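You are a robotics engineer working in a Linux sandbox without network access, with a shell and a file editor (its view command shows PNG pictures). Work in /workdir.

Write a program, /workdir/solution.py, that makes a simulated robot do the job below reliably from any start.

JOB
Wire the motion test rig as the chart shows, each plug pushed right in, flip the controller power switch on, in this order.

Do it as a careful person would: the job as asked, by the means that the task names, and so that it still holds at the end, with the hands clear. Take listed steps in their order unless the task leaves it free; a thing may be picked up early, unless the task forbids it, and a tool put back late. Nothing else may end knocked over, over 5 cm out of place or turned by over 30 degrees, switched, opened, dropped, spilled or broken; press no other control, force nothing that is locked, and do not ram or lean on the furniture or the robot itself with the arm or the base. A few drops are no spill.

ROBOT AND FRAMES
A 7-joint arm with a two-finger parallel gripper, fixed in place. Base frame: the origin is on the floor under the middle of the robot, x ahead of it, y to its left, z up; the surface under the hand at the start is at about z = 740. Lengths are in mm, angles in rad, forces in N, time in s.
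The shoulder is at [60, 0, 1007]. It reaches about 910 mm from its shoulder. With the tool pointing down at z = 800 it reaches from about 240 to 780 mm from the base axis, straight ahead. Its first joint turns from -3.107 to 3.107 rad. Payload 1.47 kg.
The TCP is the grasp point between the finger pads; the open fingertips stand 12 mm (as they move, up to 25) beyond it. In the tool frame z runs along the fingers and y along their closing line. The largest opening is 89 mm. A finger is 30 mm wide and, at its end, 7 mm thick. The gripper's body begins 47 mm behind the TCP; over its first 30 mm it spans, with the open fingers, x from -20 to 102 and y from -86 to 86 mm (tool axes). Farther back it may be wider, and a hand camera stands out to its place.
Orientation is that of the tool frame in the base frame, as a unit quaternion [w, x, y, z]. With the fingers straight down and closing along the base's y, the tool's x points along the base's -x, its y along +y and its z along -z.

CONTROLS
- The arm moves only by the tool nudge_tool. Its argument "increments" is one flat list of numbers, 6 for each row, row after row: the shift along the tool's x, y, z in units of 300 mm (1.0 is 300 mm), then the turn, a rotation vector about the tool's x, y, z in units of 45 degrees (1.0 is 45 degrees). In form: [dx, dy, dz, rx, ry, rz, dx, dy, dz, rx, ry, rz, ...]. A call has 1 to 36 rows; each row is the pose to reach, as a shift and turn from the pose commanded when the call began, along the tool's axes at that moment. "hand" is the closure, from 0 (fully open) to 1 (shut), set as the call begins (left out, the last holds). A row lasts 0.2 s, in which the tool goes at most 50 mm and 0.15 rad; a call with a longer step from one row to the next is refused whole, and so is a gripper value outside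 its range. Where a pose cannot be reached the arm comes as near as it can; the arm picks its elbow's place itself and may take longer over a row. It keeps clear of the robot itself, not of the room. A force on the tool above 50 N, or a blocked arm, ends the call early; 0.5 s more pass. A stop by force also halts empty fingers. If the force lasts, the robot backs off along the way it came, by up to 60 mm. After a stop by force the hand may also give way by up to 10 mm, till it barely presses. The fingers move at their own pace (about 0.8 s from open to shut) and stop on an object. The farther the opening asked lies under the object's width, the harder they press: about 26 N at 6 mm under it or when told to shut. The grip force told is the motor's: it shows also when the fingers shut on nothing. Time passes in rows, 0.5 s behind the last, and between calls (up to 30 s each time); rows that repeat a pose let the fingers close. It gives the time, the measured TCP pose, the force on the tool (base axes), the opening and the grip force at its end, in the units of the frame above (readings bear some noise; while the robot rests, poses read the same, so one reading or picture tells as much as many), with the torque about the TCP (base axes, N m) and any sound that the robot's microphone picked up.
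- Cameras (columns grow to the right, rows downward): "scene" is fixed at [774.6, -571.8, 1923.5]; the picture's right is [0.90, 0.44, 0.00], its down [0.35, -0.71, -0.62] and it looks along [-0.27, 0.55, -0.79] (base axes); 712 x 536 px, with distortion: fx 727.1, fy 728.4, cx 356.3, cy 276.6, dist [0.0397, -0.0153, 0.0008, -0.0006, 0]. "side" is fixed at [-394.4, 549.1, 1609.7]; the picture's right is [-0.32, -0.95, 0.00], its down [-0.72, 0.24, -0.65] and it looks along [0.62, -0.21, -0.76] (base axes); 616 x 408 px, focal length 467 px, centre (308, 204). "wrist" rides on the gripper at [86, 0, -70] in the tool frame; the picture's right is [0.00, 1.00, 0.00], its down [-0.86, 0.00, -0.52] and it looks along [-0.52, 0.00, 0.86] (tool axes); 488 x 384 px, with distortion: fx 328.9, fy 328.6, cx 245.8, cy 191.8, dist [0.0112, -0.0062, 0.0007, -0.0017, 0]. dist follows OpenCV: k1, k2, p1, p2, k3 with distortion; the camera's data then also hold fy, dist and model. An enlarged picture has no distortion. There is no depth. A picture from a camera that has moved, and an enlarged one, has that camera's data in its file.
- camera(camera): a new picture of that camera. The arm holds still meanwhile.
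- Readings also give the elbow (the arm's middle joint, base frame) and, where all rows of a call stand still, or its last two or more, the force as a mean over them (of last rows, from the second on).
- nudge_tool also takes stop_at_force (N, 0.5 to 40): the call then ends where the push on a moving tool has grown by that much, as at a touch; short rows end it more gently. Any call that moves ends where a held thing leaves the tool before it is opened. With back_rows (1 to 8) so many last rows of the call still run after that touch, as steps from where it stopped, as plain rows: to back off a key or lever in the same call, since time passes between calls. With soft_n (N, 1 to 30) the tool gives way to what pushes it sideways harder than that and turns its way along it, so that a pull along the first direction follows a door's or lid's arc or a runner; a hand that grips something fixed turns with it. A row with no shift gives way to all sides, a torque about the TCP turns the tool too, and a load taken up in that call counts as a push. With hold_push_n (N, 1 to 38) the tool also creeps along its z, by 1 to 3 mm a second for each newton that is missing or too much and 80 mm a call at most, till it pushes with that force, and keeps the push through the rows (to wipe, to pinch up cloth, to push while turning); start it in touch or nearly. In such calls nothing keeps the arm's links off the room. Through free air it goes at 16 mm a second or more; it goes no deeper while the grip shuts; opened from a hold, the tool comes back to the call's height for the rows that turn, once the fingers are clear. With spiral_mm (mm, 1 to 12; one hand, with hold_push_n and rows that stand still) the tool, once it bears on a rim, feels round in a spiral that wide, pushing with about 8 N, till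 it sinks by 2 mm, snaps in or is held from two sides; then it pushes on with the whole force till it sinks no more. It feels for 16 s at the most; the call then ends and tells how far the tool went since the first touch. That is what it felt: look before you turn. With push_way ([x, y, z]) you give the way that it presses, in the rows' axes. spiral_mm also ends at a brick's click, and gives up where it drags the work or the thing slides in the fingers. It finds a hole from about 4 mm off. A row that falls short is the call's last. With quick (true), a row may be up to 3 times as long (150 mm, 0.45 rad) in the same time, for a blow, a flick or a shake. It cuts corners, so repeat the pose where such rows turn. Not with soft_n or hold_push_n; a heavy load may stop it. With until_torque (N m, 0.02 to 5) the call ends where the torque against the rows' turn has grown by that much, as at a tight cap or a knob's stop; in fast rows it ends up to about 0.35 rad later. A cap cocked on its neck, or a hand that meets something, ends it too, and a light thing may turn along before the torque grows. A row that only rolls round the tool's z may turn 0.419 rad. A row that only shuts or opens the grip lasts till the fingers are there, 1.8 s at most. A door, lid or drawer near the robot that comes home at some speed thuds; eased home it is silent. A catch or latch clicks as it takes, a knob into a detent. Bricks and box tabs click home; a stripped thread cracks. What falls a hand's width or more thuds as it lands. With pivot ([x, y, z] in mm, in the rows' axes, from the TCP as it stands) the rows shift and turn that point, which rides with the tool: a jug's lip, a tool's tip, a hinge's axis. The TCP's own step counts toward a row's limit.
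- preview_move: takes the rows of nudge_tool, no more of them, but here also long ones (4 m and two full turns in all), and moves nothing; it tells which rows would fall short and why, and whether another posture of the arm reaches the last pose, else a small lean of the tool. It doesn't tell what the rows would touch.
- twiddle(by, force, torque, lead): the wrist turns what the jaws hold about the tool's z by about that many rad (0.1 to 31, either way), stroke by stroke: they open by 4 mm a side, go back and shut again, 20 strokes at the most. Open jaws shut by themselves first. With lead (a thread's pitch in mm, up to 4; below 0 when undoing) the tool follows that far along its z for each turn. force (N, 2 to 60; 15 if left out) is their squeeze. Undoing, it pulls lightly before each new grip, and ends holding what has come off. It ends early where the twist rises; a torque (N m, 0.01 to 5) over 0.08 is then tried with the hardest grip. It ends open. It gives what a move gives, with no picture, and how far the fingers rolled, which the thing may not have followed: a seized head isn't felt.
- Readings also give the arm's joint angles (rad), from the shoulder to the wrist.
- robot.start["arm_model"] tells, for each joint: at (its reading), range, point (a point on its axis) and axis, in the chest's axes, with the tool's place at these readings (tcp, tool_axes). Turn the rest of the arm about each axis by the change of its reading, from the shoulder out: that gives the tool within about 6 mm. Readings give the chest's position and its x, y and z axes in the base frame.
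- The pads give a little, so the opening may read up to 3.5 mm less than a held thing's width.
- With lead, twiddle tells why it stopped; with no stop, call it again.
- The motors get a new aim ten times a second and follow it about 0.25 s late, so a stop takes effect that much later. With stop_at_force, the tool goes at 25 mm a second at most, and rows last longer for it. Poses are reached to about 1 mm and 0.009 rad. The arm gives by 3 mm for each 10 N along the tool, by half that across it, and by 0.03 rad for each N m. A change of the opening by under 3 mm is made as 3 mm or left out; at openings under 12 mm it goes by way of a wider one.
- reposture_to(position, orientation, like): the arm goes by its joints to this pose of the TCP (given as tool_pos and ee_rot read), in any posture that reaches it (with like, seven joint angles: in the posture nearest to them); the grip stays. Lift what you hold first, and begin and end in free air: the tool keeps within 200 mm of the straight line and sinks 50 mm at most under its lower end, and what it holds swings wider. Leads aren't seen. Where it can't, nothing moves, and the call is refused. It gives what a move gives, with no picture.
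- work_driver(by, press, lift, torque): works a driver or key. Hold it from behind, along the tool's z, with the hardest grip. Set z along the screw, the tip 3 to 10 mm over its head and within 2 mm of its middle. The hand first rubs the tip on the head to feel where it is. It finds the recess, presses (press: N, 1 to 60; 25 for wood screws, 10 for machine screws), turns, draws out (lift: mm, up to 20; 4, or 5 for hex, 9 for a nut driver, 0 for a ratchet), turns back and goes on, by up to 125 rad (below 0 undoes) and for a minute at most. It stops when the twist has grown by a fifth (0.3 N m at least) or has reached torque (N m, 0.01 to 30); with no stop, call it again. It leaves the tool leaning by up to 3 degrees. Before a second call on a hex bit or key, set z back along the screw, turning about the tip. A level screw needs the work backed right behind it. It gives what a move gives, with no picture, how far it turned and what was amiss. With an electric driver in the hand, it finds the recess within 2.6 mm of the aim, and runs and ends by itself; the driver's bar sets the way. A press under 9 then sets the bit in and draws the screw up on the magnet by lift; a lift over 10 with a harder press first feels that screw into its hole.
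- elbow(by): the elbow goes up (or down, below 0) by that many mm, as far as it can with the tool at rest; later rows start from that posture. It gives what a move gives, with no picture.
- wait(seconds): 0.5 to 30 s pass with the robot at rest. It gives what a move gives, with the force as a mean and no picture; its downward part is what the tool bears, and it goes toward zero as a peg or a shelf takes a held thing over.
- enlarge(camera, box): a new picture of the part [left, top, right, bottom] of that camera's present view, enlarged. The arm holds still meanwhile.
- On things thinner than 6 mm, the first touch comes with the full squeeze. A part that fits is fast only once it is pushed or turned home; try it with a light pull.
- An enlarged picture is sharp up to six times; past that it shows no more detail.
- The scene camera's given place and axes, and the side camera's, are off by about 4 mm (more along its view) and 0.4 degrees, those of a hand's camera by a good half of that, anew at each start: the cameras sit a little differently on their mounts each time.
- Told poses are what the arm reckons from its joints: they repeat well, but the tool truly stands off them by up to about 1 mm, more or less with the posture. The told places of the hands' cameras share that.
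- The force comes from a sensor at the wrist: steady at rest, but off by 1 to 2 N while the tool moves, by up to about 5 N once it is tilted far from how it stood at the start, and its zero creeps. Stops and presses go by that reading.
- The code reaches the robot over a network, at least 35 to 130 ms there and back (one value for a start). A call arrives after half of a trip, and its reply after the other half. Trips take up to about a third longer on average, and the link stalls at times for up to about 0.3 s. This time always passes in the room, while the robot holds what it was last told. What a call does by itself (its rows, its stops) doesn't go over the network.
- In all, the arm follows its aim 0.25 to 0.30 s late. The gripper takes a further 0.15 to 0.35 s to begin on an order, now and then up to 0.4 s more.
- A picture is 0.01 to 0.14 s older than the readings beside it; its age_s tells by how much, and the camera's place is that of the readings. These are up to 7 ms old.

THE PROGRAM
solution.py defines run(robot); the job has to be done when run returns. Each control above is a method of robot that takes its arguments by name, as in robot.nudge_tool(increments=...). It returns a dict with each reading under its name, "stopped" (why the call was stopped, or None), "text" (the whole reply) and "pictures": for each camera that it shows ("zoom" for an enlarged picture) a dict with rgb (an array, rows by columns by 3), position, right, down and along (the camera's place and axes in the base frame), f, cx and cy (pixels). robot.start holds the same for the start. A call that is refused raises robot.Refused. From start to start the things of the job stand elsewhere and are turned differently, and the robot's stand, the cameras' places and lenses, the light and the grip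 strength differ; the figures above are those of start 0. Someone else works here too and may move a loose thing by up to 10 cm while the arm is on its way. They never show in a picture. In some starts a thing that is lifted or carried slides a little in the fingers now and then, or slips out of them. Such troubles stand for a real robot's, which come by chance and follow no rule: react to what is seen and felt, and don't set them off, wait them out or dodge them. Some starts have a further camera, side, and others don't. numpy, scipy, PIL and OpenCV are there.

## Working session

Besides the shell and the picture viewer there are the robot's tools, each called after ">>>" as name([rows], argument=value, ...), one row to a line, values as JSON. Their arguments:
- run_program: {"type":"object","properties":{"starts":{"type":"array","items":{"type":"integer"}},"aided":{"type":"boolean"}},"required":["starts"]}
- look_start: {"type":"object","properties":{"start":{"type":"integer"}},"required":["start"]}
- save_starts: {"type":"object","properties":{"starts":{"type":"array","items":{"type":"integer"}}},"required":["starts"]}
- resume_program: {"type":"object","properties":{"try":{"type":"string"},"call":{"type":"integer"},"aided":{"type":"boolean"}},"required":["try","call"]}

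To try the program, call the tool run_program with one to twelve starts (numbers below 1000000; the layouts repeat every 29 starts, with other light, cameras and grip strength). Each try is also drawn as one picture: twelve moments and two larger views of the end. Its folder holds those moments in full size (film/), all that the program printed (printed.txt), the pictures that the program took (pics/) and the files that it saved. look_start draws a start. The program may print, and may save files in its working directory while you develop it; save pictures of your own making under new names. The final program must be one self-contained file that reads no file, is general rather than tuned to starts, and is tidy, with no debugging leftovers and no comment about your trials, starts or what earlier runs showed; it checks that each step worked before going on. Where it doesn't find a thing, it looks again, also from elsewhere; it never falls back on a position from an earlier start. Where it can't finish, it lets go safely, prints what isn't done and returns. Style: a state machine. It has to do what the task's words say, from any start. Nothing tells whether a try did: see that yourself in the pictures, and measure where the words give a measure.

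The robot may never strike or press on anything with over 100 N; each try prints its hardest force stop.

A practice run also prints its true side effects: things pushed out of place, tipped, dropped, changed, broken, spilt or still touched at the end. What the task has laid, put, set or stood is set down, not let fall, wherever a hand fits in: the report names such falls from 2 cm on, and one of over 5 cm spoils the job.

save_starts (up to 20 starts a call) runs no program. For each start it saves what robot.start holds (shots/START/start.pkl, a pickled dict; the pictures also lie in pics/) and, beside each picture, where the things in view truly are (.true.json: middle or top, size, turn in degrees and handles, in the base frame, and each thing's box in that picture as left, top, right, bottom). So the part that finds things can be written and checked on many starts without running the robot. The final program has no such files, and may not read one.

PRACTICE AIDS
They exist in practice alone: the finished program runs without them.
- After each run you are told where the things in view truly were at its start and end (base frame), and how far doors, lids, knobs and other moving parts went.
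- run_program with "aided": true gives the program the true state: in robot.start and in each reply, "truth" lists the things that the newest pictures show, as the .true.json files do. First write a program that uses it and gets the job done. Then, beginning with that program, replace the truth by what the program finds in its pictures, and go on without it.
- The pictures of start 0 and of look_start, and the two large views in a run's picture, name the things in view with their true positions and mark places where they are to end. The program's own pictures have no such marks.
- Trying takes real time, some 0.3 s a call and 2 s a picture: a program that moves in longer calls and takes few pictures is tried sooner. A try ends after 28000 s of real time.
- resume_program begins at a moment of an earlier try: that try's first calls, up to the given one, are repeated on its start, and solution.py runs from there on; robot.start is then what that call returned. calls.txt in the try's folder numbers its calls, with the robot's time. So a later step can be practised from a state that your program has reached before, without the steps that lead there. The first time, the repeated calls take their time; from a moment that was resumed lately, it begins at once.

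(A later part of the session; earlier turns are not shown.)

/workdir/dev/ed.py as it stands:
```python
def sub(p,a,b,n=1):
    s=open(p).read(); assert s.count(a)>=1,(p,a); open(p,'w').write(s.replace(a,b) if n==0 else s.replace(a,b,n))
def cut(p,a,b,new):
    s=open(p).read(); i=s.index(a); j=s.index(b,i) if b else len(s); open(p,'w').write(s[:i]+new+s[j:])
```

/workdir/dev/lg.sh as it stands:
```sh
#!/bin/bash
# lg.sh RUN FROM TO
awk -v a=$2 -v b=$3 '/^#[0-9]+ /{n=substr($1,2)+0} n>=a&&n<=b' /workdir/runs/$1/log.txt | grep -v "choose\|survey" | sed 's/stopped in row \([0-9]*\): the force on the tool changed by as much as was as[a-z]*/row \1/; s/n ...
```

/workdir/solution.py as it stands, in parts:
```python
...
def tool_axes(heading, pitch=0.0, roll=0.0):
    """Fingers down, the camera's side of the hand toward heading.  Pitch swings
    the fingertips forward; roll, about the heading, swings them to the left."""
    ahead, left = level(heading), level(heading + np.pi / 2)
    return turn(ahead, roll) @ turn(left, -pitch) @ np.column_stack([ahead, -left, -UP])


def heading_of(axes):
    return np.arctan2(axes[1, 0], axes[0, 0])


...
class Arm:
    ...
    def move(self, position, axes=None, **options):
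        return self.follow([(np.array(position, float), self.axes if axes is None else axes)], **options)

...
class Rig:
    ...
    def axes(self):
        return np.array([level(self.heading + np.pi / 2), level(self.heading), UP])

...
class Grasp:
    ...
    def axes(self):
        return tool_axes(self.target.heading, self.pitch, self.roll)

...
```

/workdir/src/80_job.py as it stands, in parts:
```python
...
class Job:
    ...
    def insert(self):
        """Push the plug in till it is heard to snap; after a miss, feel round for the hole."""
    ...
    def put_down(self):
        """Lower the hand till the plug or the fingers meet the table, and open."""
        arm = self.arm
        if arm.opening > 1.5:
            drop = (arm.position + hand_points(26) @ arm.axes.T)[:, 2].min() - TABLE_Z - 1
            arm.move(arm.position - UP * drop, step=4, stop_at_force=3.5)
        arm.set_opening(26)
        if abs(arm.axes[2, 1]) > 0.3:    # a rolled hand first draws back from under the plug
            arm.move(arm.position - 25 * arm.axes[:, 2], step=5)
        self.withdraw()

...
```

>>> run_program(starts=[523,525,527,528,501,503,505,507,508,510,511,513])

```text
start 523: the program ran to its end; ended at 780 s after 448 calls; force stops 0; side effects: none; picture: runs/059_start523/film.png
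truly, at the start (base frame, mm): red lead middle [158.0, 553.0, 744.0]; red plug middle [5.0, 656.0, 747.0], turned 58.0 degrees; red plug middle [318.0, 460.0, 747.0], turned -122.0 degrees; green lead middle [221.0, 420.0, 743.0]; green plug middle [125.0, 578.0, 747.0], turned 31.0 degrees; green plug middle [317.0, 261.0, 747.0], turned -149.0 degrees; blue lead middle [330.0, 476.0, 743.0]; blue plug middle [194.0, 599.0, 747.0], turned 48.0 degrees; blue plug middle [466.0, 354.0, 747.0], turned -132.0 degrees; white lead middle [615.0, 121.0, 743.0]; white plug middle [532.0, 287.0, 747.0], turned 26.0 degrees; white plug middle [697.0, -45.0, 747.0], turned -154.0 degrees; yellow lead middle [502.0, 211.0, 743.0]; yellow plug middle [383.0, 353.0, 747.0], turned 40.0 degrees; yellow plug middle [623.0, 70.0, 747.0], turned -140.0 degrees; controller power switch middle [554.0, 370.0, 818.0], turned to -0.0 degrees (shut 0.0, open 50.0)
truly, at the end (base frame, mm): red lead middle [283.0, 463.0, 758.0]; red plug middle [288.0, 587.0, 778.0], turned -45.0 degrees; red plug middle [410.0, 465.0, 778.0], turned -46.0 degrees; green lead middle [325.0, 416.0, 759.0]; green plug middle [350.0, 525.0, 778.0], turned -45.0 degrees; green plug middle [442.0, 434.0, 778.0], turned -45.0 degrees; blue lead middle [464.0, 281.0, 759.0]; blue plug middle [472.0, 401.0, 777.0], turned -45.0 degrees; blue plug middle [591.0, 282.0, 778.0], turned -45.0 degrees; white lead middle [515.0, 239.0, 758.0]; white plug middle [504.0, 372.0, 778.0], turned -45.0 degrees; white plug middle [645.0, 231.0, 778.0], turned -45.0 degrees; yellow lead middle [558.0, 202.0, 760.0]; yellow plug middle [535.0, 340.0, 778.0], turned -45.0 degrees; yellow plug middle [695.0, 181.0, 778.0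], turned -45.0 degrees; controller power switch middle [562.0, 378.0, 818.0], turned to 50.0 degrees (shut 0.0, open 50.0)
truly, parts that move: controller power switch turns from 0 (shut) to 50 (open) degrees: -0 at the start, -0 to 50 on the way, 50 at the end
blue plug is in fan
white plug is in controller STOP
yellow plug is in controller PROBE
blue plug is in controller FAN
white plug is in end stop
yellow plug is in bed probe
red plug is in controller X
red plug is in X motor
green plug is in Y motor
green plug is in controller Y
the controller is switched on

start 525: the program ran to its end; ended at 692 s after 374 calls; force stops 0; side effects: none; picture: runs/059_start525/film.png
truly, at the start (base frame, mm): red lead middle [133.0, 365.0, 744.0]; red plug middle [26.0, 512.0, 747.0], turned 43.0 degrees; red plug middle [241.0, 219.0, 747.0], turned -135.0 degrees; green lead middle [151.0, 354.0, 743.0]; green plug middle [0.0, 461.0, 747.0], turned 51.0 degrees; green plug middle [300.0, 246.0, 747.0], turned -132.0 degrees; blue lead middle [197.0, 564.0, 743.0]; blue plug middle [71.0, 697.0, 747.0], turned 43.0 degrees; blue plug middle [322.0, 430.0, 747.0], turned -137.0 degrees; white lead middle [663.0, 59.0, 743.0]; white plug middle [546.0, 202.0, 747.0], turned 39.0 degrees; white plug middle [781.0, -85.0, 747.0], turned -141.0 degrees; yellow lead middle [529.0, 137.0, 743.0]; yellow plug middle [423.0, 289.0, 747.0], turned 35.0 degrees; yellow plug middle [634.0, -16.0, 747.0], turned -145.0 degrees; controller power switch middle [518.0, 335.0, 818.0], turned to -0.0 degrees (shut 0.0, open 50.0)
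truly, at the end (base frame, mm): red lead middle [249.0, 427.0, 758.0]; red plug middle [252.0, 552.0, 778.0], turned -45.0 degrees; red plug middle [375.0, 429.0, 778.0], turned -45.0 degrees; green lead middle [291.0, 380.0, 759.0]; green plug middle [314.0, 490.0, 777.0], turned -45.0 degrees; green plug middle [406.0, 398.0, 778.0], turned -45.0 degrees; blue lead middle [432.0, 243.0, 759.0]; blue plug middle [436.0, 366.0, 778.0], turned -45.0 degrees; blue plug middle [555.0, 247.0, 778.0], turned -45.0 degrees; white lead middle [479.0, 203.0, 759.0]; white plug middle [469.0, 336.0, 778.0], turned -45.0 degrees; white plug middle [610.0, 196.0, 778.0], turned -45.0 degrees; yellow lead middle [523.0, 167.0, 758.0]; yellow plug middle [500.0, 305.0, 778.0], turned -45.0 degrees; yellow plug middle [659.0, 146.0, 778.0], turned -45.0 degrees; controller power switch middle [527.0, 343.0, 818.0], turned to 50.0 degrees (shut 0.0, open 50.0)
truly, parts that move: controller power switch turns from 0 (shut) to 50 (open) degrees: -0 at the start, -0 to 50 on the way, 50 at the end
yellow plug is in controller PROBE
white plug is in controller STOP
white plug is in end stop
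yellow plug is in bed probe
blue plug is in fan
blue plug is in controller FAN
red plug is in X motor
red plug is in controller X
green plug is in controller Y
green plug is in Y motor
the controller is switched on

start 527: the program ran to its end; ended at 1010 s after 543 calls; force stops 0; side effects: none; picture: runs/059_start527/film.png
truly, at the start (base frame, mm): red lead middle [70.0, 583.0, 743.0]; red plug middle [-30.0, 739.0, 747.0], turned 33.0 degrees; red plug middle [170.0, 428.0, 747.0], turned -147.0 degrees; green lead middle [232.0, 594.0, 743.0]; green plug middle [123.0, 744.0, 747.0], turned 36.0 degrees; green plug middle [340.0, 444.0, 747.0], turned -144.0 degrees; blue lead middle [171.0, 629.0, 743.0]; blue plug middle [78.0, 788.0, 747.0], turned 33.0 degrees; blue plug middle [278.0, 480.0, 747.0], turned -147.0 degrees; white lead middle [390.0, 226.0, 743.0]; white plug middle [257.0, 355.0, 747.0], turned 46.0 degrees; white plug middle [523.0, 97.0, 747.0], turned -134.0 degrees; yellow lead middle [513.0, 225.0, 743.0]; yellow plug middle [354.0, 320.0, 747.0], turned 59.0 degrees; yellow plug middle [673.0, 130.0, 747.0], turned -121.0 degrees; controller power switch middle [448.0, 476.0, 818.0], turned to -0.0 degrees (shut 0.0, open 50.0)
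truly, at the end (base frame, mm): red lead middle [178.0, 567.0, 761.0]; red plug middle [181.0, 694.0, 778.0], turned -45.0 degrees; red plug middle [304.0, 571.0, 778.0], turned -45.0 degrees; green lead middle [215.0, 527.0, 759.0]; green plug middle [243.0, 632.0, 778.0], turned -46.0 degrees; green plug middle [336.0, 540.0, 778.0], turned -45.0 degrees; blue lead middle [360.0, 386.0, 757.0]; blue plug middle [366.0, 507.0, 778.0], turned -45.0 degrees; blue plug middle [484.0, 388.0, 778.0], turned -45.0 degrees; white lead middle [408.0, 345.0, 760.0]; white plug middle [398.0, 478.0, 778.0], turned -45.0 degrees; white plug middle [539.0, 337.0, 778.0], turned -45.0 degrees; yellow lead middle [452.0, 308.0, 761.0]; yellow plug middle [429.0, 447.0, 778.0], turned -45.0 degrees; yellow plug middle [588.0, 287.0, 778.0], turned -45.0 degrees; controller power switch middle [456.0, 484.0, 818.0], turned to 50.0 degrees (shut 0.0, open 50.0)
truly, parts that move: controller power switch turns from 0 (shut) to 50 (open) degrees: -0 at the start, -0 to 50 on the way, 50 at the end
blue plug is in controller FAN
green plug is in Y motor
red plug is in controller X
red plug is in X motor
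blue plug is in fan
white plug is in end stop
white plug is in controller STOP
yellow plug is in controller PROBE
yellow plug is in bed probe
green plug is in controller Y
the controller is switched on

start 528: the program ran to its end; ended at 706 s after 391 calls; force stops 0; side effects: none; picture: runs/059_start528/film.png
truly, at the start (base frame, mm): red lead middle [118.0, 468.0, 743.0]; red plug middle [-4.0, 607.0, 747.0], turned 39.0 degrees; red plug middle [243.0, 331.0, 747.0], turned -138.0 degrees; green lead middle [225.0, 445.0, 743.0]; green plug middle [75.0, 553.0, 747.0], turned 53.0 degrees; green plug middle [376.0, 337.0, 747.0], turned -126.0 degrees; blue lead middle [248.0, 577.0, 743.0]; blue plug middle [137.0, 722.0, 747.0], turned 37.0 degrees; blue plug middle [360.0, 431.0, 747.0], turned -143.0 degrees; white lead middle [554.0, 172.0, 744.0]; white plug middle [479.0, 339.0, 747.0], turned 20.0 degrees; white plug middle [641.0, 10.0, 747.0], turned -154.0 degrees; yellow lead middle [493.0, 206.0, 743.0]; yellow plug middle [345.0, 315.0, 747.0], turned 55.0 degrees; yellow plug middle [645.0, 102.0, 747.0], turned -122.0 degrees; controller power switch middle [518.0, 405.0, 818.0], turned to -0.0 degrees (shut 0.0, open 50.0)
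truly, at the end (base frame, mm): red lead middle [250.0, 497.0, 758.0]; red plug middle [252.0, 623.0, 778.0], turned -45.0 degrees; red plug middle [375.0, 500.0, 778.0], turned -45.0 degrees; green lead middle [289.0, 452.0, 758.0]; green plug middle [314.0, 561.0, 778.0], turned -45.0 degrees; green plug middle [406.0, 469.0, 778.0], turned -45.0 degrees; blue lead middle [432.0, 314.0, 759.0]; blue plug middle [436.0, 436.0, 777.0], turned -45.0 degrees; blue plug middle [555.0, 318.0, 778.0], turned -45.0 degrees; white lead middle [482.0, 272.0, 757.0]; white plug middle [469.0, 407.0, 778.0], turned -45.0 degrees; white plug middle [610.0, 266.0, 778.0], turned -45.0 degrees; yellow lead middle [524.0, 239.0, 761.0]; yellow plug middle [500.0, 376.0, 778.0], turned -45.0 degrees; yellow plug middle [659.0, 217.0, 778.0], turned -45.0 degrees; controller power switch middle [527.0, 413.0, 818.0], turned to 50.0 degrees (shut 0.0, open 50.0)
truly, parts that move: controller power switch turns from 0 (shut) to 50 (open) degrees: -0 at the start, -0 to 50 on the way, 50 at the end
white plug is in controller STOP
white plug is in end stop
yellow plug is in controller PROBE
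yellow plug is in bed probe
blue plug is in fan
blue plug is in controller FAN
red plug is in X motor
red plug is in controller X
green plug is in Y motor
green plug is in controller Y
the controller is switched on

start 501: the program ran to its end; ended at 701 s after 389 calls; force stops 0; side effects: none; picture: runs/059_start501/film.png
truly, at the start (base frame, mm): red lead middle [97.0, 408.0, 743.0]; red plug middle [-53.0, 516.0, 747.0], turned 54.0 degrees; red plug middle [247.0, 300.0, 747.0], turned -126.0 degrees; green lead middle [107.0, 554.0, 743.0]; green plug middle [12.0, 713.0, 747.0], turned 31.0 degrees; green plug middle [201.0, 395.0, 747.0], turned -149.0 degrees; blue lead middle [230.0, 466.0, 744.0]; blue plug middle [69.0, 555.0, 747.0], turned 61.0 degrees; blue plug middle [390.0, 377.0, 747.0], turned -119.0 degrees; white lead middle [462.0, 96.0, 743.0]; white plug middle [318.0, 213.0, 747.0], turned 51.0 degrees; white plug middle [607.0, -20.0, 747.0], turned -129.0 degrees; yellow lead middle [364.0, 292.0, 743.0]; yellow plug middle [260.0, 445.0, 747.0], turned 34.0 degrees; yellow plug middle [469.0, 138.0, 747.0], turned -146.0 degrees; controller power switch middle [448.0, 405.0, 818.0], turned to -0.0 degrees (shut 0.0, open 50.0)
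truly, at the end (base frame, mm): red lead middle [178.0, 496.0, 761.0]; red plug middle [181.0, 623.0, 778.0], turned -45.0 degrees; red plug middle [304.0, 500.0, 778.0], turned -45.0 degrees; green lead middle [219.0, 451.0, 758.0]; green plug middle [244.0, 561.0, 778.0], turned -45.0 degrees; green plug middle [336.0, 469.0, 778.0], turned -45.0 degrees; blue lead middle [355.0, 320.0, 757.0]; blue plug middle [365.0, 436.0, 777.0], turned -45.0 degrees; blue plug middle [484.0, 318.0, 778.0], turned -45.0 degrees; white lead middle [408.0, 274.0, 759.0]; white plug middle [398.0, 407.0, 778.0], turned -45.0 degrees; white plug middle [539.0, 266.0, 778.0], turned -45.0 degrees; yellow lead middle [454.0, 239.0, 757.0]; yellow plug middle [429.0, 376.0, 778.0], turned -45.0 degrees; yellow plug middle [588.0, 217.0, 778.0], turned -45.0 degrees; controller power switch middle [456.0, 414.0, 818.0], turned to 50.0 degrees (shut 0.0, open 50.0)
truly, parts that move: controller power switch turns from 0 (shut) to 50 (open) degrees: -0 at the start, -0 to 50 on the way, 50 at the end
blue plug is in fan
yellow plug is in controller PROBE
yellow plug is in bed probe
blue plug is in controller FAN
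green plug is in controller Y
green plug is in Y motor
red plug is in controller X
red plug is in X motor
white plug is in end stop
white plug is in controller STOP
the controller is switched on

start 503: the program ran to its end; ended at 754 s after 416 calls; force stops 0; side effects: none; picture: runs/059_start503/film.png
truly, at the start (base frame, mm): red lead middle [28.0, 563.0, 743.0]; red plug middle [-108.0, 688.0, 747.0], turned 47.0 degrees; red plug middle [165.0, 438.0, 747.0], turned -131.0 degrees; green lead middle [148.0, 555.0, 744.0]; green plug middle [-12.0, 651.0, 747.0], turned 63.0 degrees; green plug middle [293.0, 438.0, 747.0], turned -135.0 degrees; blue lead middle [116.0, 512.0, 743.0]; blue plug middle [50.0, 682.0, 747.0], turned 20.0 degrees; blue plug middle [195.0, 347.0, 747.0], turned -153.0 degrees; white lead middle [263.0, 306.0, 743.0]; white plug middle [113.0, 414.0, 747.0], turned 54.0 degrees; white plug middle [414.0, 197.0, 747.0], turned -126.0 degrees; yellow lead middle [578.0, 300.0, 743.0]; yellow plug middle [433.0, 416.0, 747.0], turned 51.0 degrees; yellow plug middle [723.0, 185.0, 747.0], turned -129.0 degrees; controller power switch middle [412.0, 512.0, 818.0], turned to -0.0 degrees (shut 0.0, open 50.0)
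truly, at the end (base frame, mm): red lead middle [143.0, 603.0, 761.0]; red plug middle [146.0, 729.0, 778.0], turned -45.0 degrees; red plug middle [269.0, 606.0, 778.0], turned -45.0 degrees; green lead middle [185.0, 556.0, 759.0]; green plug middle [208.0, 667.0, 778.0], turned -45.0 degrees; green plug middle [300.0, 575.0, 778.0], turned -45.0 degrees; blue lead middle [322.0, 425.0, 759.0]; blue plug middle [330.0, 542.0, 778.0], turned -45.0 degrees; blue plug middle [449.0, 424.0, 778.0], turned -45.0 degrees; white lead middle [374.0, 376.0, 757.0]; white plug middle [363.0, 513.0, 778.0], turned -44.0 degrees; white plug middle [503.0, 372.0, 778.0], turned -45.0 degrees; yellow lead middle [418.0, 343.0, 758.0]; yellow plug middle [394.0, 482.0, 778.0], turned -45.0 degrees; yellow plug middle [553.0, 323.0, 778.0], turned -45.0 degrees; controller power switch middle [420.0, 520.0, 818.0], turned to 50.0 degrees (shut 0.0, open 50.0)
truly, parts that move: controller power switch turns from 0 (shut) to 50 (open) degrees: -0 at the start, -0 to 50 on the way, 50 at the end
green plug is in controller Y
green plug is in Y motor
white plug is in controller STOP
white plug is in end stop
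blue plug is in controller FAN
red plug is in X motor
red plug is in controller X
yellow plug is in bed probe
yellow plug is in controller PROBE
blue plug is in fan
the controller is switched on

start 505: the program ran to its end; ended at 967 s after 521 calls; force stops 0; side effects: none; picture: runs/059_start505/film.png
truly, at the start (base frame, mm): red lead middle [84.0, 544.0, 744.0]; red plug middle [-79.0, 628.0, 747.0], turned 63.0 degrees; red plug middle [250.0, 464.0, 747.0], turned -115.0 degrees; green lead middle [281.0, 460.0, 743.0]; green plug middle [172.0, 609.0, 747.0], turned 36.0 degrees; green plug middle [388.0, 308.0, 747.0], turned -144.0 degrees; blue lead middle [191.0, 486.0, 743.0]; blue plug middle [61.0, 616.0, 747.0], turned 47.0 degrees; blue plug middle [317.0, 352.0, 747.0], turned -135.0 degrees; white lead middle [457.0, 179.0, 743.0]; white plug middle [294.0, 268.0, 747.0], turned 61.0 degrees; white plug middle [619.0, 90.0, 747.0], turned -119.0 degrees; yellow lead middle [502.0, 120.0, 744.0]; yellow plug middle [381.0, 260.0, 747.0], turned 41.0 degrees; yellow plug middle [624.0, -20.0, 747.0], turned -139.0 degrees; controller power switch middle [483.0, 370.0, 818.0], turned to -0.0 degrees (shut 0.0, open 50.0)
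truly, at the end (base frame, mm): red lead middle [265.0, 453.0, 764.0]; red plug middle [217.0, 587.0, 778.0], turned 137.0 degrees; red plug middle [340.0, 464.0, 778.0], turned 135.0 degrees; green lead middle [260.0, 420.0, 758.0]; green plug middle [279.0, 526.0, 778.0], turned -46.0 degrees; green plug middle [371.0, 433.0, 778.0], turned -44.0 degrees; blue lead middle [378.0, 332.0, 765.0]; blue plug middle [400.0, 401.0, 778.0], turned -47.0 degrees; blue plug middle [519.0, 283.0, 778.0], turned -47.0 degrees; white lead middle [446.0, 239.0, 759.0]; white plug middle [434.0, 372.0, 778.0], turned -45.0 degrees; white plug middle [574.0, 231.0, 778.0], turned -45.0 degrees; yellow lead middle [488.0, 201.0, 762.0]; yellow plug middle [465.0, 340.0, 778.0], turned -45.0 degrees; yellow plug middle [624.0, 181.0, 778.0], turned -45.0 degrees; controller power switch middle [491.0, 378.0, 818.0], turned to 50.0 degrees (shut 0.0, open 50.0)
truly, parts that move: controller power switch turns from 0 (shut) to 50 (open) degrees: -0 at the start, -0 to 50 on the way, 50 at the end
blue plug is in fan
blue plug is in controller FAN
green plug is in controller Y
white plug is in end stop
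yellow plug is in bed probe
yellow plug is in controller PROBE
green plug is in Y motor
white plug is in controller STOP
red plug is in X motor
red plug is in controller X
the controller is switched on

start 507: the program ran to its end; ended at 929 s after 477 calls; force stops 0; side effects: none; picture: runs/059_start507/film.png
truly, at the start (base frame, mm): red lead middle [109.0, 542.0, 743.0]; red plug middle [-17.0, 677.0, 747.0], turned 43.0 degrees; red plug middle [235.0, 406.0, 747.0], turned -137.0 degrees; green lead middle [266.0, 532.0, 743.0]; green plug middle [107.0, 625.0, 747.0], turned 57.0 degrees; green plug middle [426.0, 439.0, 747.0], turned -121.0 degrees; blue lead middle [184.0, 616.0, 744.0]; blue plug middle [49.0, 743.0, 747.0], turned 46.0 degrees; blue plug middle [311.0, 483.0, 747.0], turned -139.0 degrees; white lead middle [612.0, 196.0, 745.0]; white plug middle [534.0, 366.0, 747.0], turned 29.0 degrees; white plug middle [714.0, 42.0, 747.0], turned -151.0 degrees; yellow lead middle [516.0, 248.0, 743.0]; yellow plug middle [379.0, 373.0, 747.0], turned 48.0 degrees; yellow plug middle [654.0, 123.0, 747.0], turned -132.0 degrees; controller power switch middle [518.0, 476.0, 818.0], turned to -0.0 degrees (shut 0.0, open 50.0)
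truly, at the end (base frame, mm): red lead middle [249.0, 568.0, 759.0]; red plug middle [252.0, 694.0, 778.0], turned -45.0 degrees; red plug middle [375.0, 571.0, 778.0], turned -45.0 degrees; green lead middle [348.0, 503.0, 764.0]; green plug middle [315.0, 631.0, 778.0], turned -43.0 degrees; green plug middle [407.0, 539.0, 778.0], turned -44.0 degrees; blue lead middle [421.0, 424.0, 766.0]; blue plug middle [436.0, 507.0, 778.0], turned -45.0 degrees; blue plug middle [555.0, 389.0, 778.0], turned -45.0 degrees; white lead middle [482.0, 341.0, 759.0]; white plug middle [469.0, 478.0, 778.0], turned -45.0 degrees; white plug middle [610.0, 337.0, 778.0], turned -45.0 degrees; yellow lead middle [524.0, 308.0, 759.0]; yellow plug middle [500.0, 447.0, 778.0], turned -45.0 degrees; yellow plug middle [659.0, 287.0, 778.0], turned -45.0 degrees; controller power switch middle [527.0, 484.0, 818.0], turned to 50.0 degrees (shut 0.0, open 50.0)
truly, parts that move: controller power switch turns from 0 (shut) to 50 (open) degrees: -0 at the start, -0 to 50 on the way, 50 at the end
yellow plug is in bed probe
yellow plug is in controller PROBE
green plug is in Y motor
green plug is in controller Y
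white plug is in controller STOP
white plug is in end stop
blue plug is in controller FAN
blue plug is in fan
red plug is in X motor
red plug is in controller X
the controller is switched on

start 508: the program ran to its end; ended at 654 s after 370 calls; force stops 0; side effects: none; picture: runs/059_start508/film.png
truly, at the start (base frame, mm): red lead middle [71.0, 512.0, 744.0]; red plug middle [-16.0, 676.0, 747.0], turned 32.0 degrees; red plug middle [177.0, 361.0, 747.0], turned -148.0 degrees; green lead middle [59.0, 491.0, 743.0]; green plug middle [-94.0, 595.0, 747.0], turned 56.0 degrees; green plug middle [212.0, 387.0, 747.0], turned -124.0 degrees; blue lead middle [184.0, 512.0, 743.0]; blue plug middle [33.0, 616.0, 747.0], turned 55.0 degrees; blue plug middle [334.0, 408.0, 747.0], turned -125.0 degrees; white lead middle [537.0, 174.0, 743.0]; white plug middle [399.0, 297.0, 747.0], turned 49.0 degrees; white plug middle [676.0, 51.0, 747.0], turned -131.0 degrees; yellow lead middle [430.0, 210.0, 743.0]; yellow plug middle [308.0, 349.0, 747.0], turned 41.0 degrees; yellow plug middle [553.0, 70.0, 747.0], turned -139.0 degrees; controller power switch middle [448.0, 405.0, 818.0], turned to -0.0 degrees (shut 0.0, open 50.0)
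truly, at the end (base frame, mm): red lead middle [177.0, 498.0, 759.0]; red plug middle [181.0, 623.0, 778.0], turned -45.0 degrees; red plug middle [305.0, 500.0, 778.0], turned -45.0 degrees; green lead middle [219.0, 451.0, 759.0]; green plug middle [244.0, 561.0, 778.0], turned -45.0 degrees; green plug middle [336.0, 469.0, 778.0], turned -45.0 degrees; blue lead middle [361.0, 314.0, 759.0]; blue plug middle [366.0, 436.0, 778.0], turned -45.0 degrees; blue plug middle [484.0, 318.0, 778.0], turned -45.0 degrees; white lead middle [426.0, 273.0, 762.0]; white plug middle [398.0, 407.0, 778.0], turned -45.0 degrees; white plug middle [539.0, 266.0, 778.0], turned -45.0 degrees; yellow lead middle [451.0, 239.0, 757.0]; yellow plug middle [429.0, 376.0, 778.0], turned -45.0 degrees; yellow plug middle [589.0, 217.0, 778.0], turned -45.0 degrees; controller power switch middle [456.0, 414.0, 818.0], turned to 50.0 degrees (shut 0.0, open 50.0)
truly, parts that move: controller power switch turns from 0 (shut) to 50 (open) degrees: -0 at the start, -0 to 50 on the way, 50 at the end
white plug is in controller STOP
white plug is in end stop
yellow plug is in controller PROBE
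yellow plug is in bed probe
blue plug is in fan
blue plug is in controller FAN
red plug is in X motor
red plug is in controller X
green plug is in Y motor
green plug is in controller Y
the controller is switched on

start 510: the program ran to its end; ended at 803 s after 453 calls; force stops 0; side effects: none; picture: runs/059_start510/film.png
truly, at the start (base frame, mm): red lead middle [120.0, 462.0, 743.0]; red plug middle [-6.0, 597.0, 747.0], turned 43.0 degrees; red plug middle [246.0, 326.0, 747.0], turned -137.0 degrees; green lead middle [130.0, 586.0, 743.0]; green plug middle [-35.0, 668.0, 747.0], turned 63.0 degrees; green plug middle [296.0, 503.0, 747.0], turned -117.0 degrees; blue lead middle [216.0, 533.0, 744.0]; blue plug middle [106.0, 679.0, 747.0], turned 44.0 degrees; blue plug middle [361.0, 415.0, 747.0], turned -136.0 degrees; white lead middle [445.0, 299.0, 743.0]; white plug middle [366.0, 467.0, 747.0], turned 25.0 degrees; white plug middle [523.0, 131.0, 747.0], turned -155.0 degrees; yellow lead middle [640.0, 224.0, 743.0]; yellow plug middle [479.0, 315.0, 747.0], turned 61.0 degrees; yellow plug middle [802.0, 133.0, 747.0], turned -119.0 degrees; controller power switch middle [483.0, 441.0, 818.0], turned to -0.0 degrees (shut 0.0, open 50.0)
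truly, at the end (base frame, mm): red lead middle [214.0, 532.0, 761.0]; red plug middle [217.0, 658.0, 778.0], turned -44.0 degrees; red plug middle [340.0, 535.0, 778.0], turned -45.0 degrees; green lead middle [256.0, 485.0, 758.0]; green plug middle [279.0, 596.0, 778.0], turned -45.0 degrees; green plug middle [371.0, 504.0, 778.0], turned -45.0 degrees; blue lead middle [379.0, 362.0, 759.0]; blue plug middle [401.0, 472.0, 778.0], turned -45.0 degrees; blue plug middle [520.0, 353.0, 778.0], turned -45.0 degrees; white lead middle [444.0, 309.0, 759.0]; white plug middle [434.0, 442.0, 778.0], turned -45.0 degrees; white plug middle [574.0, 302.0, 778.0], turned -45.0 degrees; yellow lead middle [489.0, 273.0, 758.0]; yellow plug middle [465.0, 411.0, 778.0], turned -45.0 degrees; yellow plug middle [624.0, 252.0, 778.0], turned -45.0 degrees; controller power switch middle [491.0, 449.0, 818.0], turned to 50.0 degrees (shut 0.0, open 50.0)
truly, parts that move: controller power switch turns from 0 (shut) to 50 (open) degrees: -0 at the start, -0 to 50 on the way, 50 at the end
yellow plug is in controller PROBE
white plug is in end stop
yellow plug is in bed probe
blue plug is in fan
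white plug is in controller STOP
blue plug is in controller FAN
green plug is in controller Y
red plug is in X motor
red plug is in controller X
green plug is in Y motor
the controller is switched on

start 511: the program ran to its end; ended at 723 s after 412 calls; force stops 0; side effects: none; picture: runs/059_start511/film.png
truly, at the start (base frame, mm): red lead middle [130.0, 510.0, 743.0]; red plug middle [-15.0, 625.0, 747.0], turned 52.0 degrees; red plug middle [275.0, 395.0, 747.0], turned -128.0 degrees; green lead middle [201.0, 608.0, 744.0]; green plug middle [49.0, 712.0, 747.0], turned 55.0 degrees; green plug middle [358.0, 512.0, 747.0], turned -120.0 degrees; blue lead middle [279.0, 545.0, 744.0]; blue plug middle [162.0, 684.0, 747.0], turned 40.0 degrees; blue plug middle [401.0, 413.0, 747.0], turned -133.0 degrees; white lead middle [633.0, 154.0, 743.0]; white plug middle [470.0, 242.0, 747.0], turned 62.0 degrees; white plug middle [796.0, 65.0, 747.0], turned -118.0 degrees; yellow lead middle [616.0, 235.0, 743.0]; yellow plug middle [466.0, 344.0, 747.0], turned 54.0 degrees; yellow plug middle [767.0, 126.0, 747.0], turned -126.0 degrees; controller power switch middle [554.0, 441.0, 818.0], turned to -0.0 degrees (shut 0.0, open 50.0)
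truly, at the end (base frame, mm): red lead middle [284.0, 532.0, 761.0]; red plug middle [288.0, 658.0, 778.0], turned -45.0 degrees; red plug middle [411.0, 535.0, 778.0], turned -45.0 degrees; green lead middle [324.0, 487.0, 758.0]; green plug middle [350.0, 596.0, 778.0], turned -45.0 degrees; green plug middle [442.0, 504.0, 778.0], turned -45.0 degrees; blue lead middle [463.0, 353.0, 759.0]; blue plug middle [472.0, 472.0, 778.0], turned -45.0 degrees; blue plug middle [591.0, 353.0, 778.0], turned -45.0 degrees; white lead middle [514.0, 310.0, 759.0]; white plug middle [505.0, 442.0, 778.0], turned -45.0 degrees; white plug middle [645.0, 301.0, 778.0], turned -45.0 degrees; yellow lead middle [559.0, 273.0, 758.0]; yellow plug middle [536.0, 411.0, 778.0], turned -45.0 degrees; yellow plug middle [694.0, 252.0, 778.0], turned -45.0 degrees; controller power switch middle [562.0, 449.0, 818.0], turned to 50.0 degrees (shut 0.0, open 50.0)
truly, parts that move: controller power switch turns from 0 (shut) to 50 (open) degrees: -0 at the start, -0 to 50 on the way, 50 at the end
yellow plug is in controller PROBE
white plug is in end stop
white plug is in controller STOP
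yellow plug is in bed probe
blue plug is in fan
blue plug is in controller FAN
green plug is in controller Y
green plug is in Y motor
red plug is in X motor
red plug is in controller X
the controller is switched on

start 513: the program ran to its end; ended at 673 s after 381 calls; force stops 0; side effects: none; picture: runs/059_start513/film.png
truly, at the start (base frame, mm): red lead middle [183.0, 537.0, 744.0]; red plug middle [17.0, 619.0, 747.0], turned 65.0 degrees; red plug middle [344.0, 447.0, 747.0], turned -120.0 degrees; green lead middle [170.0, 565.0, 743.0]; green plug middle [56.0, 708.0, 747.0], turned 43.0 degrees; green plug middle [283.0, 421.0, 747.0], turned -134.0 degrees; blue lead middle [281.0, 629.0, 743.0]; blue plug middle [147.0, 754.0, 747.0], turned 47.0 degrees; blue plug middle [415.0, 504.0, 747.0], turned -133.0 degrees; white lead middle [594.0, 222.0, 743.0]; white plug middle [491.0, 376.0, 747.0], turned 34.0 degrees; white plug middle [696.0, 68.0, 747.0], turned -146.0 degrees; yellow lead middle [583.0, 253.0, 744.0]; yellow plug middle [438.0, 368.0, 747.0], turned 52.0 degrees; yellow plug middle [729.0, 138.0, 747.0], turned -128.0 degrees; controller power switch middle [518.0, 476.0, 818.0], turned to -0.0 degrees (shut 0.0, open 50.0)
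truly, at the end (base frame, mm): red lead middle [250.0, 568.0, 759.0]; red plug middle [252.0, 693.0, 778.0], turned -45.0 degrees; red plug middle [375.0, 571.0, 778.0], turned -45.0 degrees; green lead middle [290.0, 522.0, 759.0]; green plug middle [314.0, 631.0, 778.0], turned -46.0 degrees; green plug middle [406.0, 540.0, 778.0], turned -45.0 degrees; blue lead middle [433.0, 382.0, 759.0]; blue plug middle [436.0, 507.0, 778.0], turned -45.0 degrees; blue plug middle [555.0, 388.0, 778.0], turned -45.0 degrees; white lead middle [495.0, 348.0, 760.0]; white plug middle [469.0, 478.0, 778.0], turned -45.0 degrees; white plug middle [610.0, 337.0, 778.0], turned -45.0 degrees; yellow lead middle [531.0, 309.0, 758.0]; yellow plug middle [500.0, 446.0, 778.0], turned -45.0 degrees; yellow plug middle [659.0, 287.0, 778.0], turned -45.0 degrees; controller power switch middle [527.0, 484.0, 818.0], turned to 50.0 degrees (shut 0.0, open 50.0)
truly, parts that move: controller power switch turns from 0 (shut) to 50 (open) degrees: -0 at the start, -0 to 50 on the way, 50 at the end
white plug is in controller STOP
white plug is in end stop
yellow plug is in bed probe
yellow plug is in controller PROBE
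blue plug is in fan
blue plug is in controller FAN
red plug is in X motor
red plug is in controller X
green plug is in Y motor
green plug is in controller Y
the controller is switched on
```

```bash
cd /workdir; cmp solution.py runs/059_start523/solution.py && echo same; head -12 runs/059_start527/calls.txt | cut -c1-220; for d in runs/059_*; do echo "$d thud $(grep -ci thud $d/calls.txt) pop $(grep -ci 'pop' $d/calls.txt) left $(grep -ci 'left the\|leaves\|slip' $d/calls.txt) broke $(grep -c 'broke off\|not done' $d/printed.txt)"; done; echo; grep -c "thud" runs/058_*/log.txt; grep -h "pop" runs/058_*/log.txt; grep -B3 thud runs/058_*/log.txt | cut -c1-190
```

```text
same
1 0.9 s nudge_tool
2 5.4 s nudge_tool
3 6.5 s elbow
4 6.6 s camera
5 8.7 s nudge_tool
6 8.8 s camera
7 13.8 s nudge_tool
8 13.9 s camera
9 15.6 s nudge_tool
10 15.7 s camera
11 17.5 s nudge_tool
12 17.6 s camera
runs/059_start501 thud 0 pop 0 left 0 broke 0
runs/059_start503 thud 0 pop 0 left 0 broke 0
runs/059_start505 thud 0 pop 0 left 0 broke 0
runs/059_start507 thud 0 pop 0 left 0 broke 0
runs/059_start508 thud 0 pop 0 left 0 broke 0
runs/059_start510 thud 0 pop 0 left 0 broke 0
runs/059_start511 thud 0 pop 0 left 0 broke 0
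runs/059_start513 thud 0 pop 0 left 0 broke 0
runs/059_start523 thud 0 pop 0 left 0 broke 0
runs/059_start525 thud 0 pop 0 left 0 broke 0
runs/059_start527 thud 0 pop 0 left 0 broke 0
runs/059_start528 thud 0 pop 0 left 0 broke 0

runs/058_start301/log.txt:0
runs/058_start303/log.txt:0
runs/058_start306/log.txt:0
runs/058_start309/log.txt:0
runs/058_start313/log.txt:0
runs/058_start315/log.txt:0
runs/058_start317/log.txt:0
runs/058_start319/log.txt:0
runs/058_start321/log.txt:0
runs/058_start323/log.txt:0
runs/058_start326/log.txt:0
runs/058_start352/log.txt:1
runs/058_start352/log.txt-#377 714s lift 14.1
runs/058_start352/log.txt-#378 715s turn_over 
runs/058_start352/log.txt-     #381 STOP stopped in row 23: the force on the tool changed by as much as was ask  F [1.2, 2.6, -1.1] z 877.8 w 14.1
runs/058_start352/log.txt:     #387   heard: thud F [1.1, 0.4, -0.5] z 905.1 w 26.0
```

View /workdir/runs/059_start505/film.png

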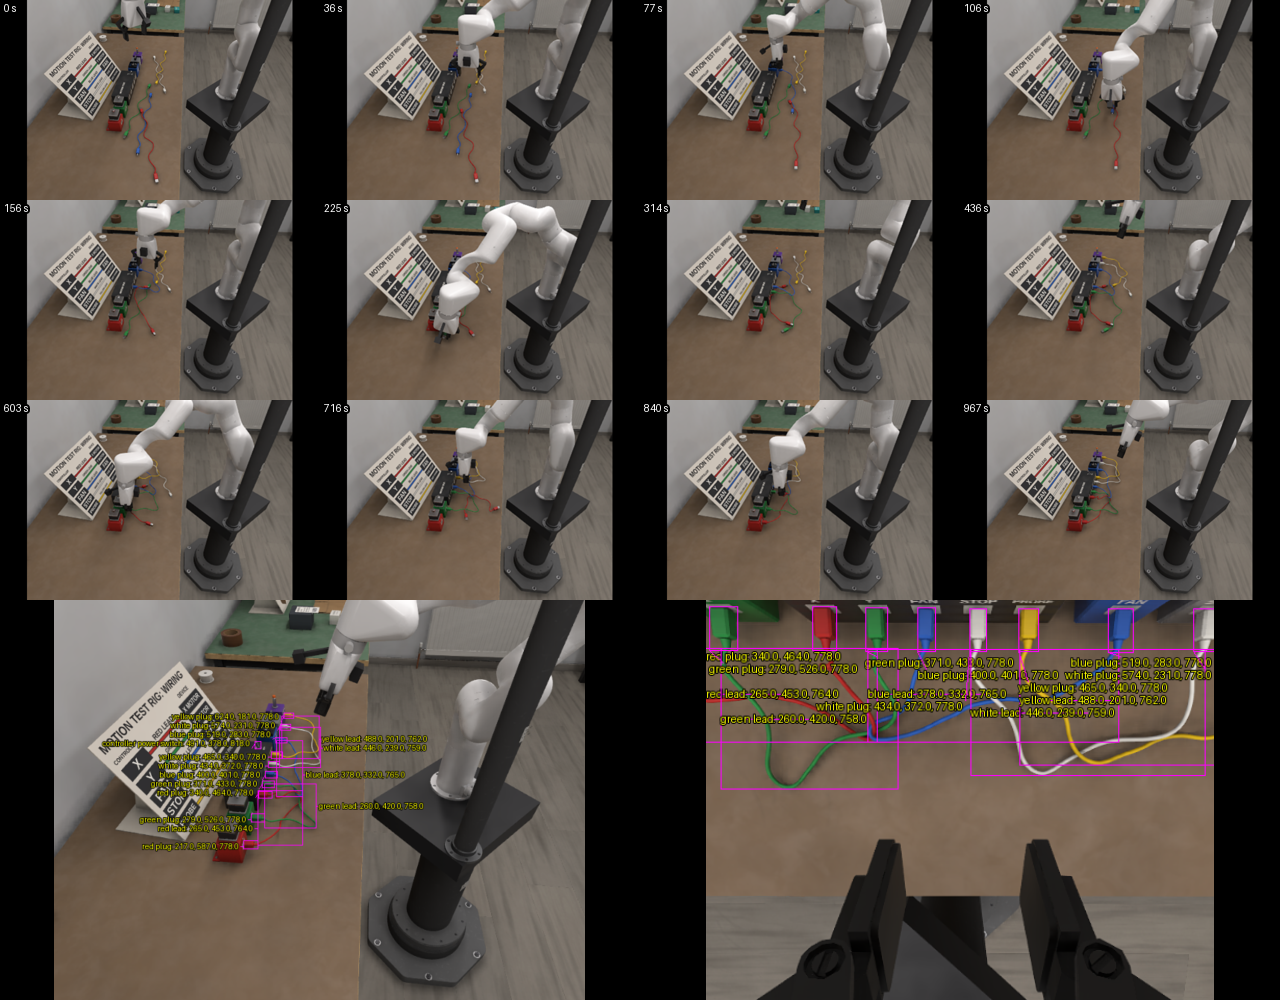

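```bash
cd /workdir && python3 - <<'E'
import glob,re
from collections import Counter
tot=Counter(); th=Counter()
for f in sorted(glob.glob('runs/0[45][0-9]_*/log.txt')):
    if int(f[5:8])<47: continue
    st=prev=None
    for l in open(f):
        m=re.match(r'#\d+ \d+s (\w+)',l)
        if m: prev,st=st,m[1]; tot[st]+=1
        elif 'thud' in l:
            k=prev if st=='survey' else st; th[k]+=1; print(f[5:-8],k,l.strip()[:90])
print({k:(th[k],tot[k]) for k in th})
E
sed -n 375,392p runs/058_start352/calls.txt; W=160 dev/lg.sh 058_start352 366 410
```

```text
053_start294 lay_aside #605   heard: thud F [0.0, 0.0, -0.8] z 1099.9 w 88.8
053_start294 lay_aside #633   heard: thud F [-0.9, -0.2, -0.6] z 904.6 w 88.8
053_start294 lay_aside #663   heard: thud F [-0.4, -0.3, -0.2] z 1100.8 w 88.4
053_start294 lay_aside #688   heard: thud F [-0.6, -0.3, -0.6] z 904.8 w 88.8
058_start352 turn_over #387   heard: thud F [1.1, 0.4, -0.5] z 905.1 w 26.0
{'lay_aside': (4, 128), 'turn_over': (1, 14)}
375 710.4 s nudge_tool
376 712.4 s nudge_tool
377 713.7 s nudge_tool
378 715.1 s nudge_tool
379 717.6 s nudge_tool
380 724.8 s nudge_tool
381 730.0 s nudge_tool
382 739.5 s nudge_tool
383 740.5 s nudge_tool
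384 741.7 s nudge_tool
385 743.4 s nudge_tool
386 744.8 s nudge_tool
387 749.2 s nudge_tool
388 750.2 s nudge_tool
389 752.0 s nudge_tool
390 754.7 s nudge_tool
391 756.0 s elbow
392 756.0 s camera
#367 694s aim ('red', 'controller X', 1.37)
     table #369 r(159,-188,-142|1.40)
#369 700s grip {'p': 0.0, 'r': 0.0, 'o': 26, 's': 5, 'l': (1.8), 'c': 0.0}
#377 714s lift 14.1
#378 715s turn_over 
     #381 STOP row 23  F [1.2, 2.6, -1.1] z 877.8 w 14.1
     #387   heard: thud F [1.1, 0.4, -0.5] z 905.1 w 26.0
     table #397 r(74,-142,-148|1.33)
#397 762s aim ('red', 'controller X', 1.33)
     table #399 r(74,-140,-148|1.36)
#399 768s grip {'p': 0.0, 'r': 0.0, 'o': 24, 's': 5, 'l': (6.0), 'c': 1.7}
#404 780s lift 14.8
#405 782s carry 
#407 790s check_hold ([0.6, 0.4, 0.5], 15.2)
     held #408 [20.5, 0.0, 25.0] d [3.9, 0.4, 0.5] roll -0.02 pitch 0.0 d 0.046 q 0.71 w 15.2
#408 790s insert 
     #410 STOP row 7  F [0.3, 0.2, -0.3] z 802.2 w 15.2
     #411   heard: snap F [-22.6, -26.7, 4.4] z 801.8 w 15.2
     push 38 soft from 11.4 True face-socket [-0.1, 0.6, -3.0] F [-2.9, -34.9, 4.4] w 15.2 tilt [0.1, -0.01, 0.004]
     push 2 soft from -0.6 False face-socket [0.1, 0.9, -2.1] F [1.5, -1.3, -5.4] w 14.8 tilt [0.049, 0.008, 0.002]
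```

```bash
cd /workdir && cp solution.py old/solution_059.py && python3 - <<'E'
import sys; sys.path.insert(0,'dev')
from ed import *
sub('src/80_job.py','''        if abs(arm.axes[2, 1]) > 0.3:    # a rolled hand first draws back from under the plug
            arm.move(arm.position - 25 * arm.axes[:, 2], step=5)
''','''        if abs(arm.axes[2, 1]) > 0.3:    # a rolled hand would carry the plug up on its lower finger
            arm.move(arm.position - 25 * arm.axes[:, 2], step=5)
            arm.move(arm.position, tool_axes(heading_of(arm.axes)), swing=0.1, stop_at_force=7)
''')
E
grep -n -A14 "def put_down" src/80_job.py; grep "table #36" runs/058_start352/log.txt | cut -c1-80; python3 dev/res.py 053_start294:583 058_start352:367
```

```text
327:    def put_down(self):
328-        """Lower the hand till the plug or the fingers meet the table, and open."""
329-        arm = self.arm
330-        if arm.opening > 1.5:
331-            drop = (arm.position + hand_points(26) @ arm.axes.T)[:, 2].min() - TABLE_Z - 1
332-            arm.move(arm.position - UP * drop, step=4, stop_at_force=3.5)
333-        arm.set_opening(26)
334-        if abs(arm.axes[2, 1]) > 0.3:    # a rolled hand would carry the plug up on its lower finger
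335-            arm.move(arm.position - 25 * arm.axes[:, 2], step=5)
336-            arm.move(arm.position, tool_axes(heading_of(arm.axes)), swing=0.1, stop_at_force=7)
337-        self.withdraw()
338-
339-    def let_go(self):
340-        """The plug slipped out or its cord is caught."""
341-        self.tries["caught", self.socket] += self.holding()
     table #367 r(158,-191,-140|1.37)
     table #369 r(159,-188,-142|1.40)
053_start294:583 filled 9
058_start352:367 filled 9
```

>>> resume_program(try="053_start294", call=583)

```text
start 294: the program ran to its end; ended at 1730 s after 287 calls; force stops 0; side effects: none; picture: runs/060_start294/film.png
truly, at the start (base frame, mm): red lead middle [36.0, 542.0, 746.0]; red plug middle [-101.0, 667.0, 747.0], turned 51.0 degrees; red plug middle [186.0, 434.0, 747.0], turned -129.0 degrees; green lead middle [106.0, 491.0, 747.0]; green plug middle [-52.0, 587.0, 747.0], turned 59.0 degrees; green plug middle [266.0, 397.0, 747.0], turned -121.0 degrees; blue lead middle [118.0, 408.0, 743.0]; blue plug middle [7.0, 555.0, 747.0], turned 37.0 degrees; blue plug middle [228.0, 262.0, 747.0], turned -143.0 degrees; white lead middle [530.0, 142.0, 744.0]; white plug middle [370.0, 233.0, 747.0], turned 68.0 degrees; white plug middle [672.0, 23.0, 747.0], turned -136.0 degrees; yellow lead middle [451.0, 260.0, 743.0]; yellow plug middle [352.0, 415.0, 747.0], turned 36.0 degrees; yellow plug middle [551.0, 104.0, 747.0], turned -141.0 degrees; controller power switch middle [448.0, 405.0, 818.0], turned to -0.0 degrees (shut 0.0, open 50.0)
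truly, at the end (base frame, mm): red lead middle [113.0, 475.0, 756.0]; red plug middle [181.0, 623.0, 778.0], turned -45.0 degrees; red plug middle [184.0, 381.0, 751.0], turned 142.0 degrees; green lead middle [205.0, 467.0, 760.0]; green plug middle [244.0, 561.0, 778.0], turned -45.0 degrees; green plug middle [335.0, 469.0, 778.0], turned -46.0 degrees; blue lead middle [354.0, 320.0, 759.0]; blue plug middle [366.0, 437.0, 778.0], turned -45.0 degrees; blue plug middle [484.0, 318.0, 778.0], turned -45.0 degrees; white lead middle [408.0, 274.0, 759.0]; white plug middle [398.0, 407.0, 778.0], turned -45.0 degrees; white plug middle [539.0, 266.0, 778.0], turned -45.0 degrees; yellow lead middle [453.0, 238.0, 758.0]; yellow plug middle [429.0, 376.0, 778.0], turned -45.0 degrees; yellow plug middle [588.0, 217.0, 778.0], turned -45.0 degrees; controller power switch middle [448.0, 405.0, 818.0], turned to -0.0 degrees (shut 0.0, open 50.0)
truly, parts that move: controller power switch turns from 0 (shut) to 50 (open) degrees: -0 at the start, -0 to -0 on the way, -0 at the end
not done: red plug into controller X
not done: power switch
1730 {'survey': 13, 'turn_over': 2, 'lay_aside': 7} {'controller X': 10.75}
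```

>>> resume_program(try="058_start352", call=367)

```text
start 352: the program ran to its end; ended at 861 s after 91 calls; force stops 0; side effects: none; picture: runs/061_start352/film.png
truly, at the start (base frame, mm): red lead middle [36.0, 542.0, 746.0]; red plug middle [-101.0, 667.0, 747.0], turned 51.0 degrees; red plug middle [186.0, 434.0, 747.0], turned -129.0 degrees; green lead middle [106.0, 491.0, 747.0]; green plug middle [-52.0, 587.0, 747.0], turned 59.0 degrees; green plug middle [266.0, 397.0, 747.0], turned -121.0 degrees; blue lead middle [118.0, 408.0, 743.0]; blue plug middle [7.0, 555.0, 747.0], turned 37.0 degrees; blue plug middle [228.0, 262.0, 747.0], turned -143.0 degrees; white lead middle [530.0, 142.0, 744.0]; white plug middle [370.0, 233.0, 747.0], turned 68.0 degrees; white plug middle [672.0, 23.0, 747.0], turned -136.0 degrees; yellow lead middle [451.0, 260.0, 743.0]; yellow plug middle [352.0, 415.0, 747.0], turned 36.0 degrees; yellow plug middle [551.0, 104.0, 747.0], turned -141.0 degrees; controller power switch middle [448.0, 405.0, 818.0], turned to -0.0 degrees (shut 0.0, open 50.0)
truly, at the end (base frame, mm): red lead middle [170.0, 509.0, 763.0]; red plug middle [181.0, 623.0, 778.0], turned -44.0 degrees; red plug middle [304.0, 500.0, 777.0], turned 135.0 degrees; green lead middle [225.0, 445.0, 761.0]; green plug middle [243.0, 561.0, 778.0], turned -46.0 degrees; green plug middle [336.0, 469.0, 778.0], turned -45.0 degrees; blue lead middle [353.0, 321.0, 758.0]; blue plug middle [365.0, 437.0, 778.0], turned -46.0 degrees; blue plug middle [484.0, 318.0, 778.0], turned -45.0 degrees; white lead middle [408.0, 274.0, 759.0]; white plug middle [398.0, 407.0, 778.0], turned -45.0 degrees; white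 plug middle [539.0, 266.0, 778.0], turned -45.0 degrees; yellow lead middle [452.0, 238.0, 758.0]; yellow plug middle [429.0, 376.0, 778.0], turned -45.0 degrees; yellow plug middle [588.0, 217.0, 778.0], turned -45.0 degrees; controller power switch middle [456.0, 414.0, 818.0], turned to 50.0 degrees (shut 0.0, open 50.0)
truly, parts that move: controller power switch turns from 0 (shut) to 50 (open) degrees: -0 at the start, -0 to 50 on the way, 50 at the end
the controller is switched on
860 {'survey': 3, 'turn_over': 1, 'insert': 1} {'controller X': 1}
```

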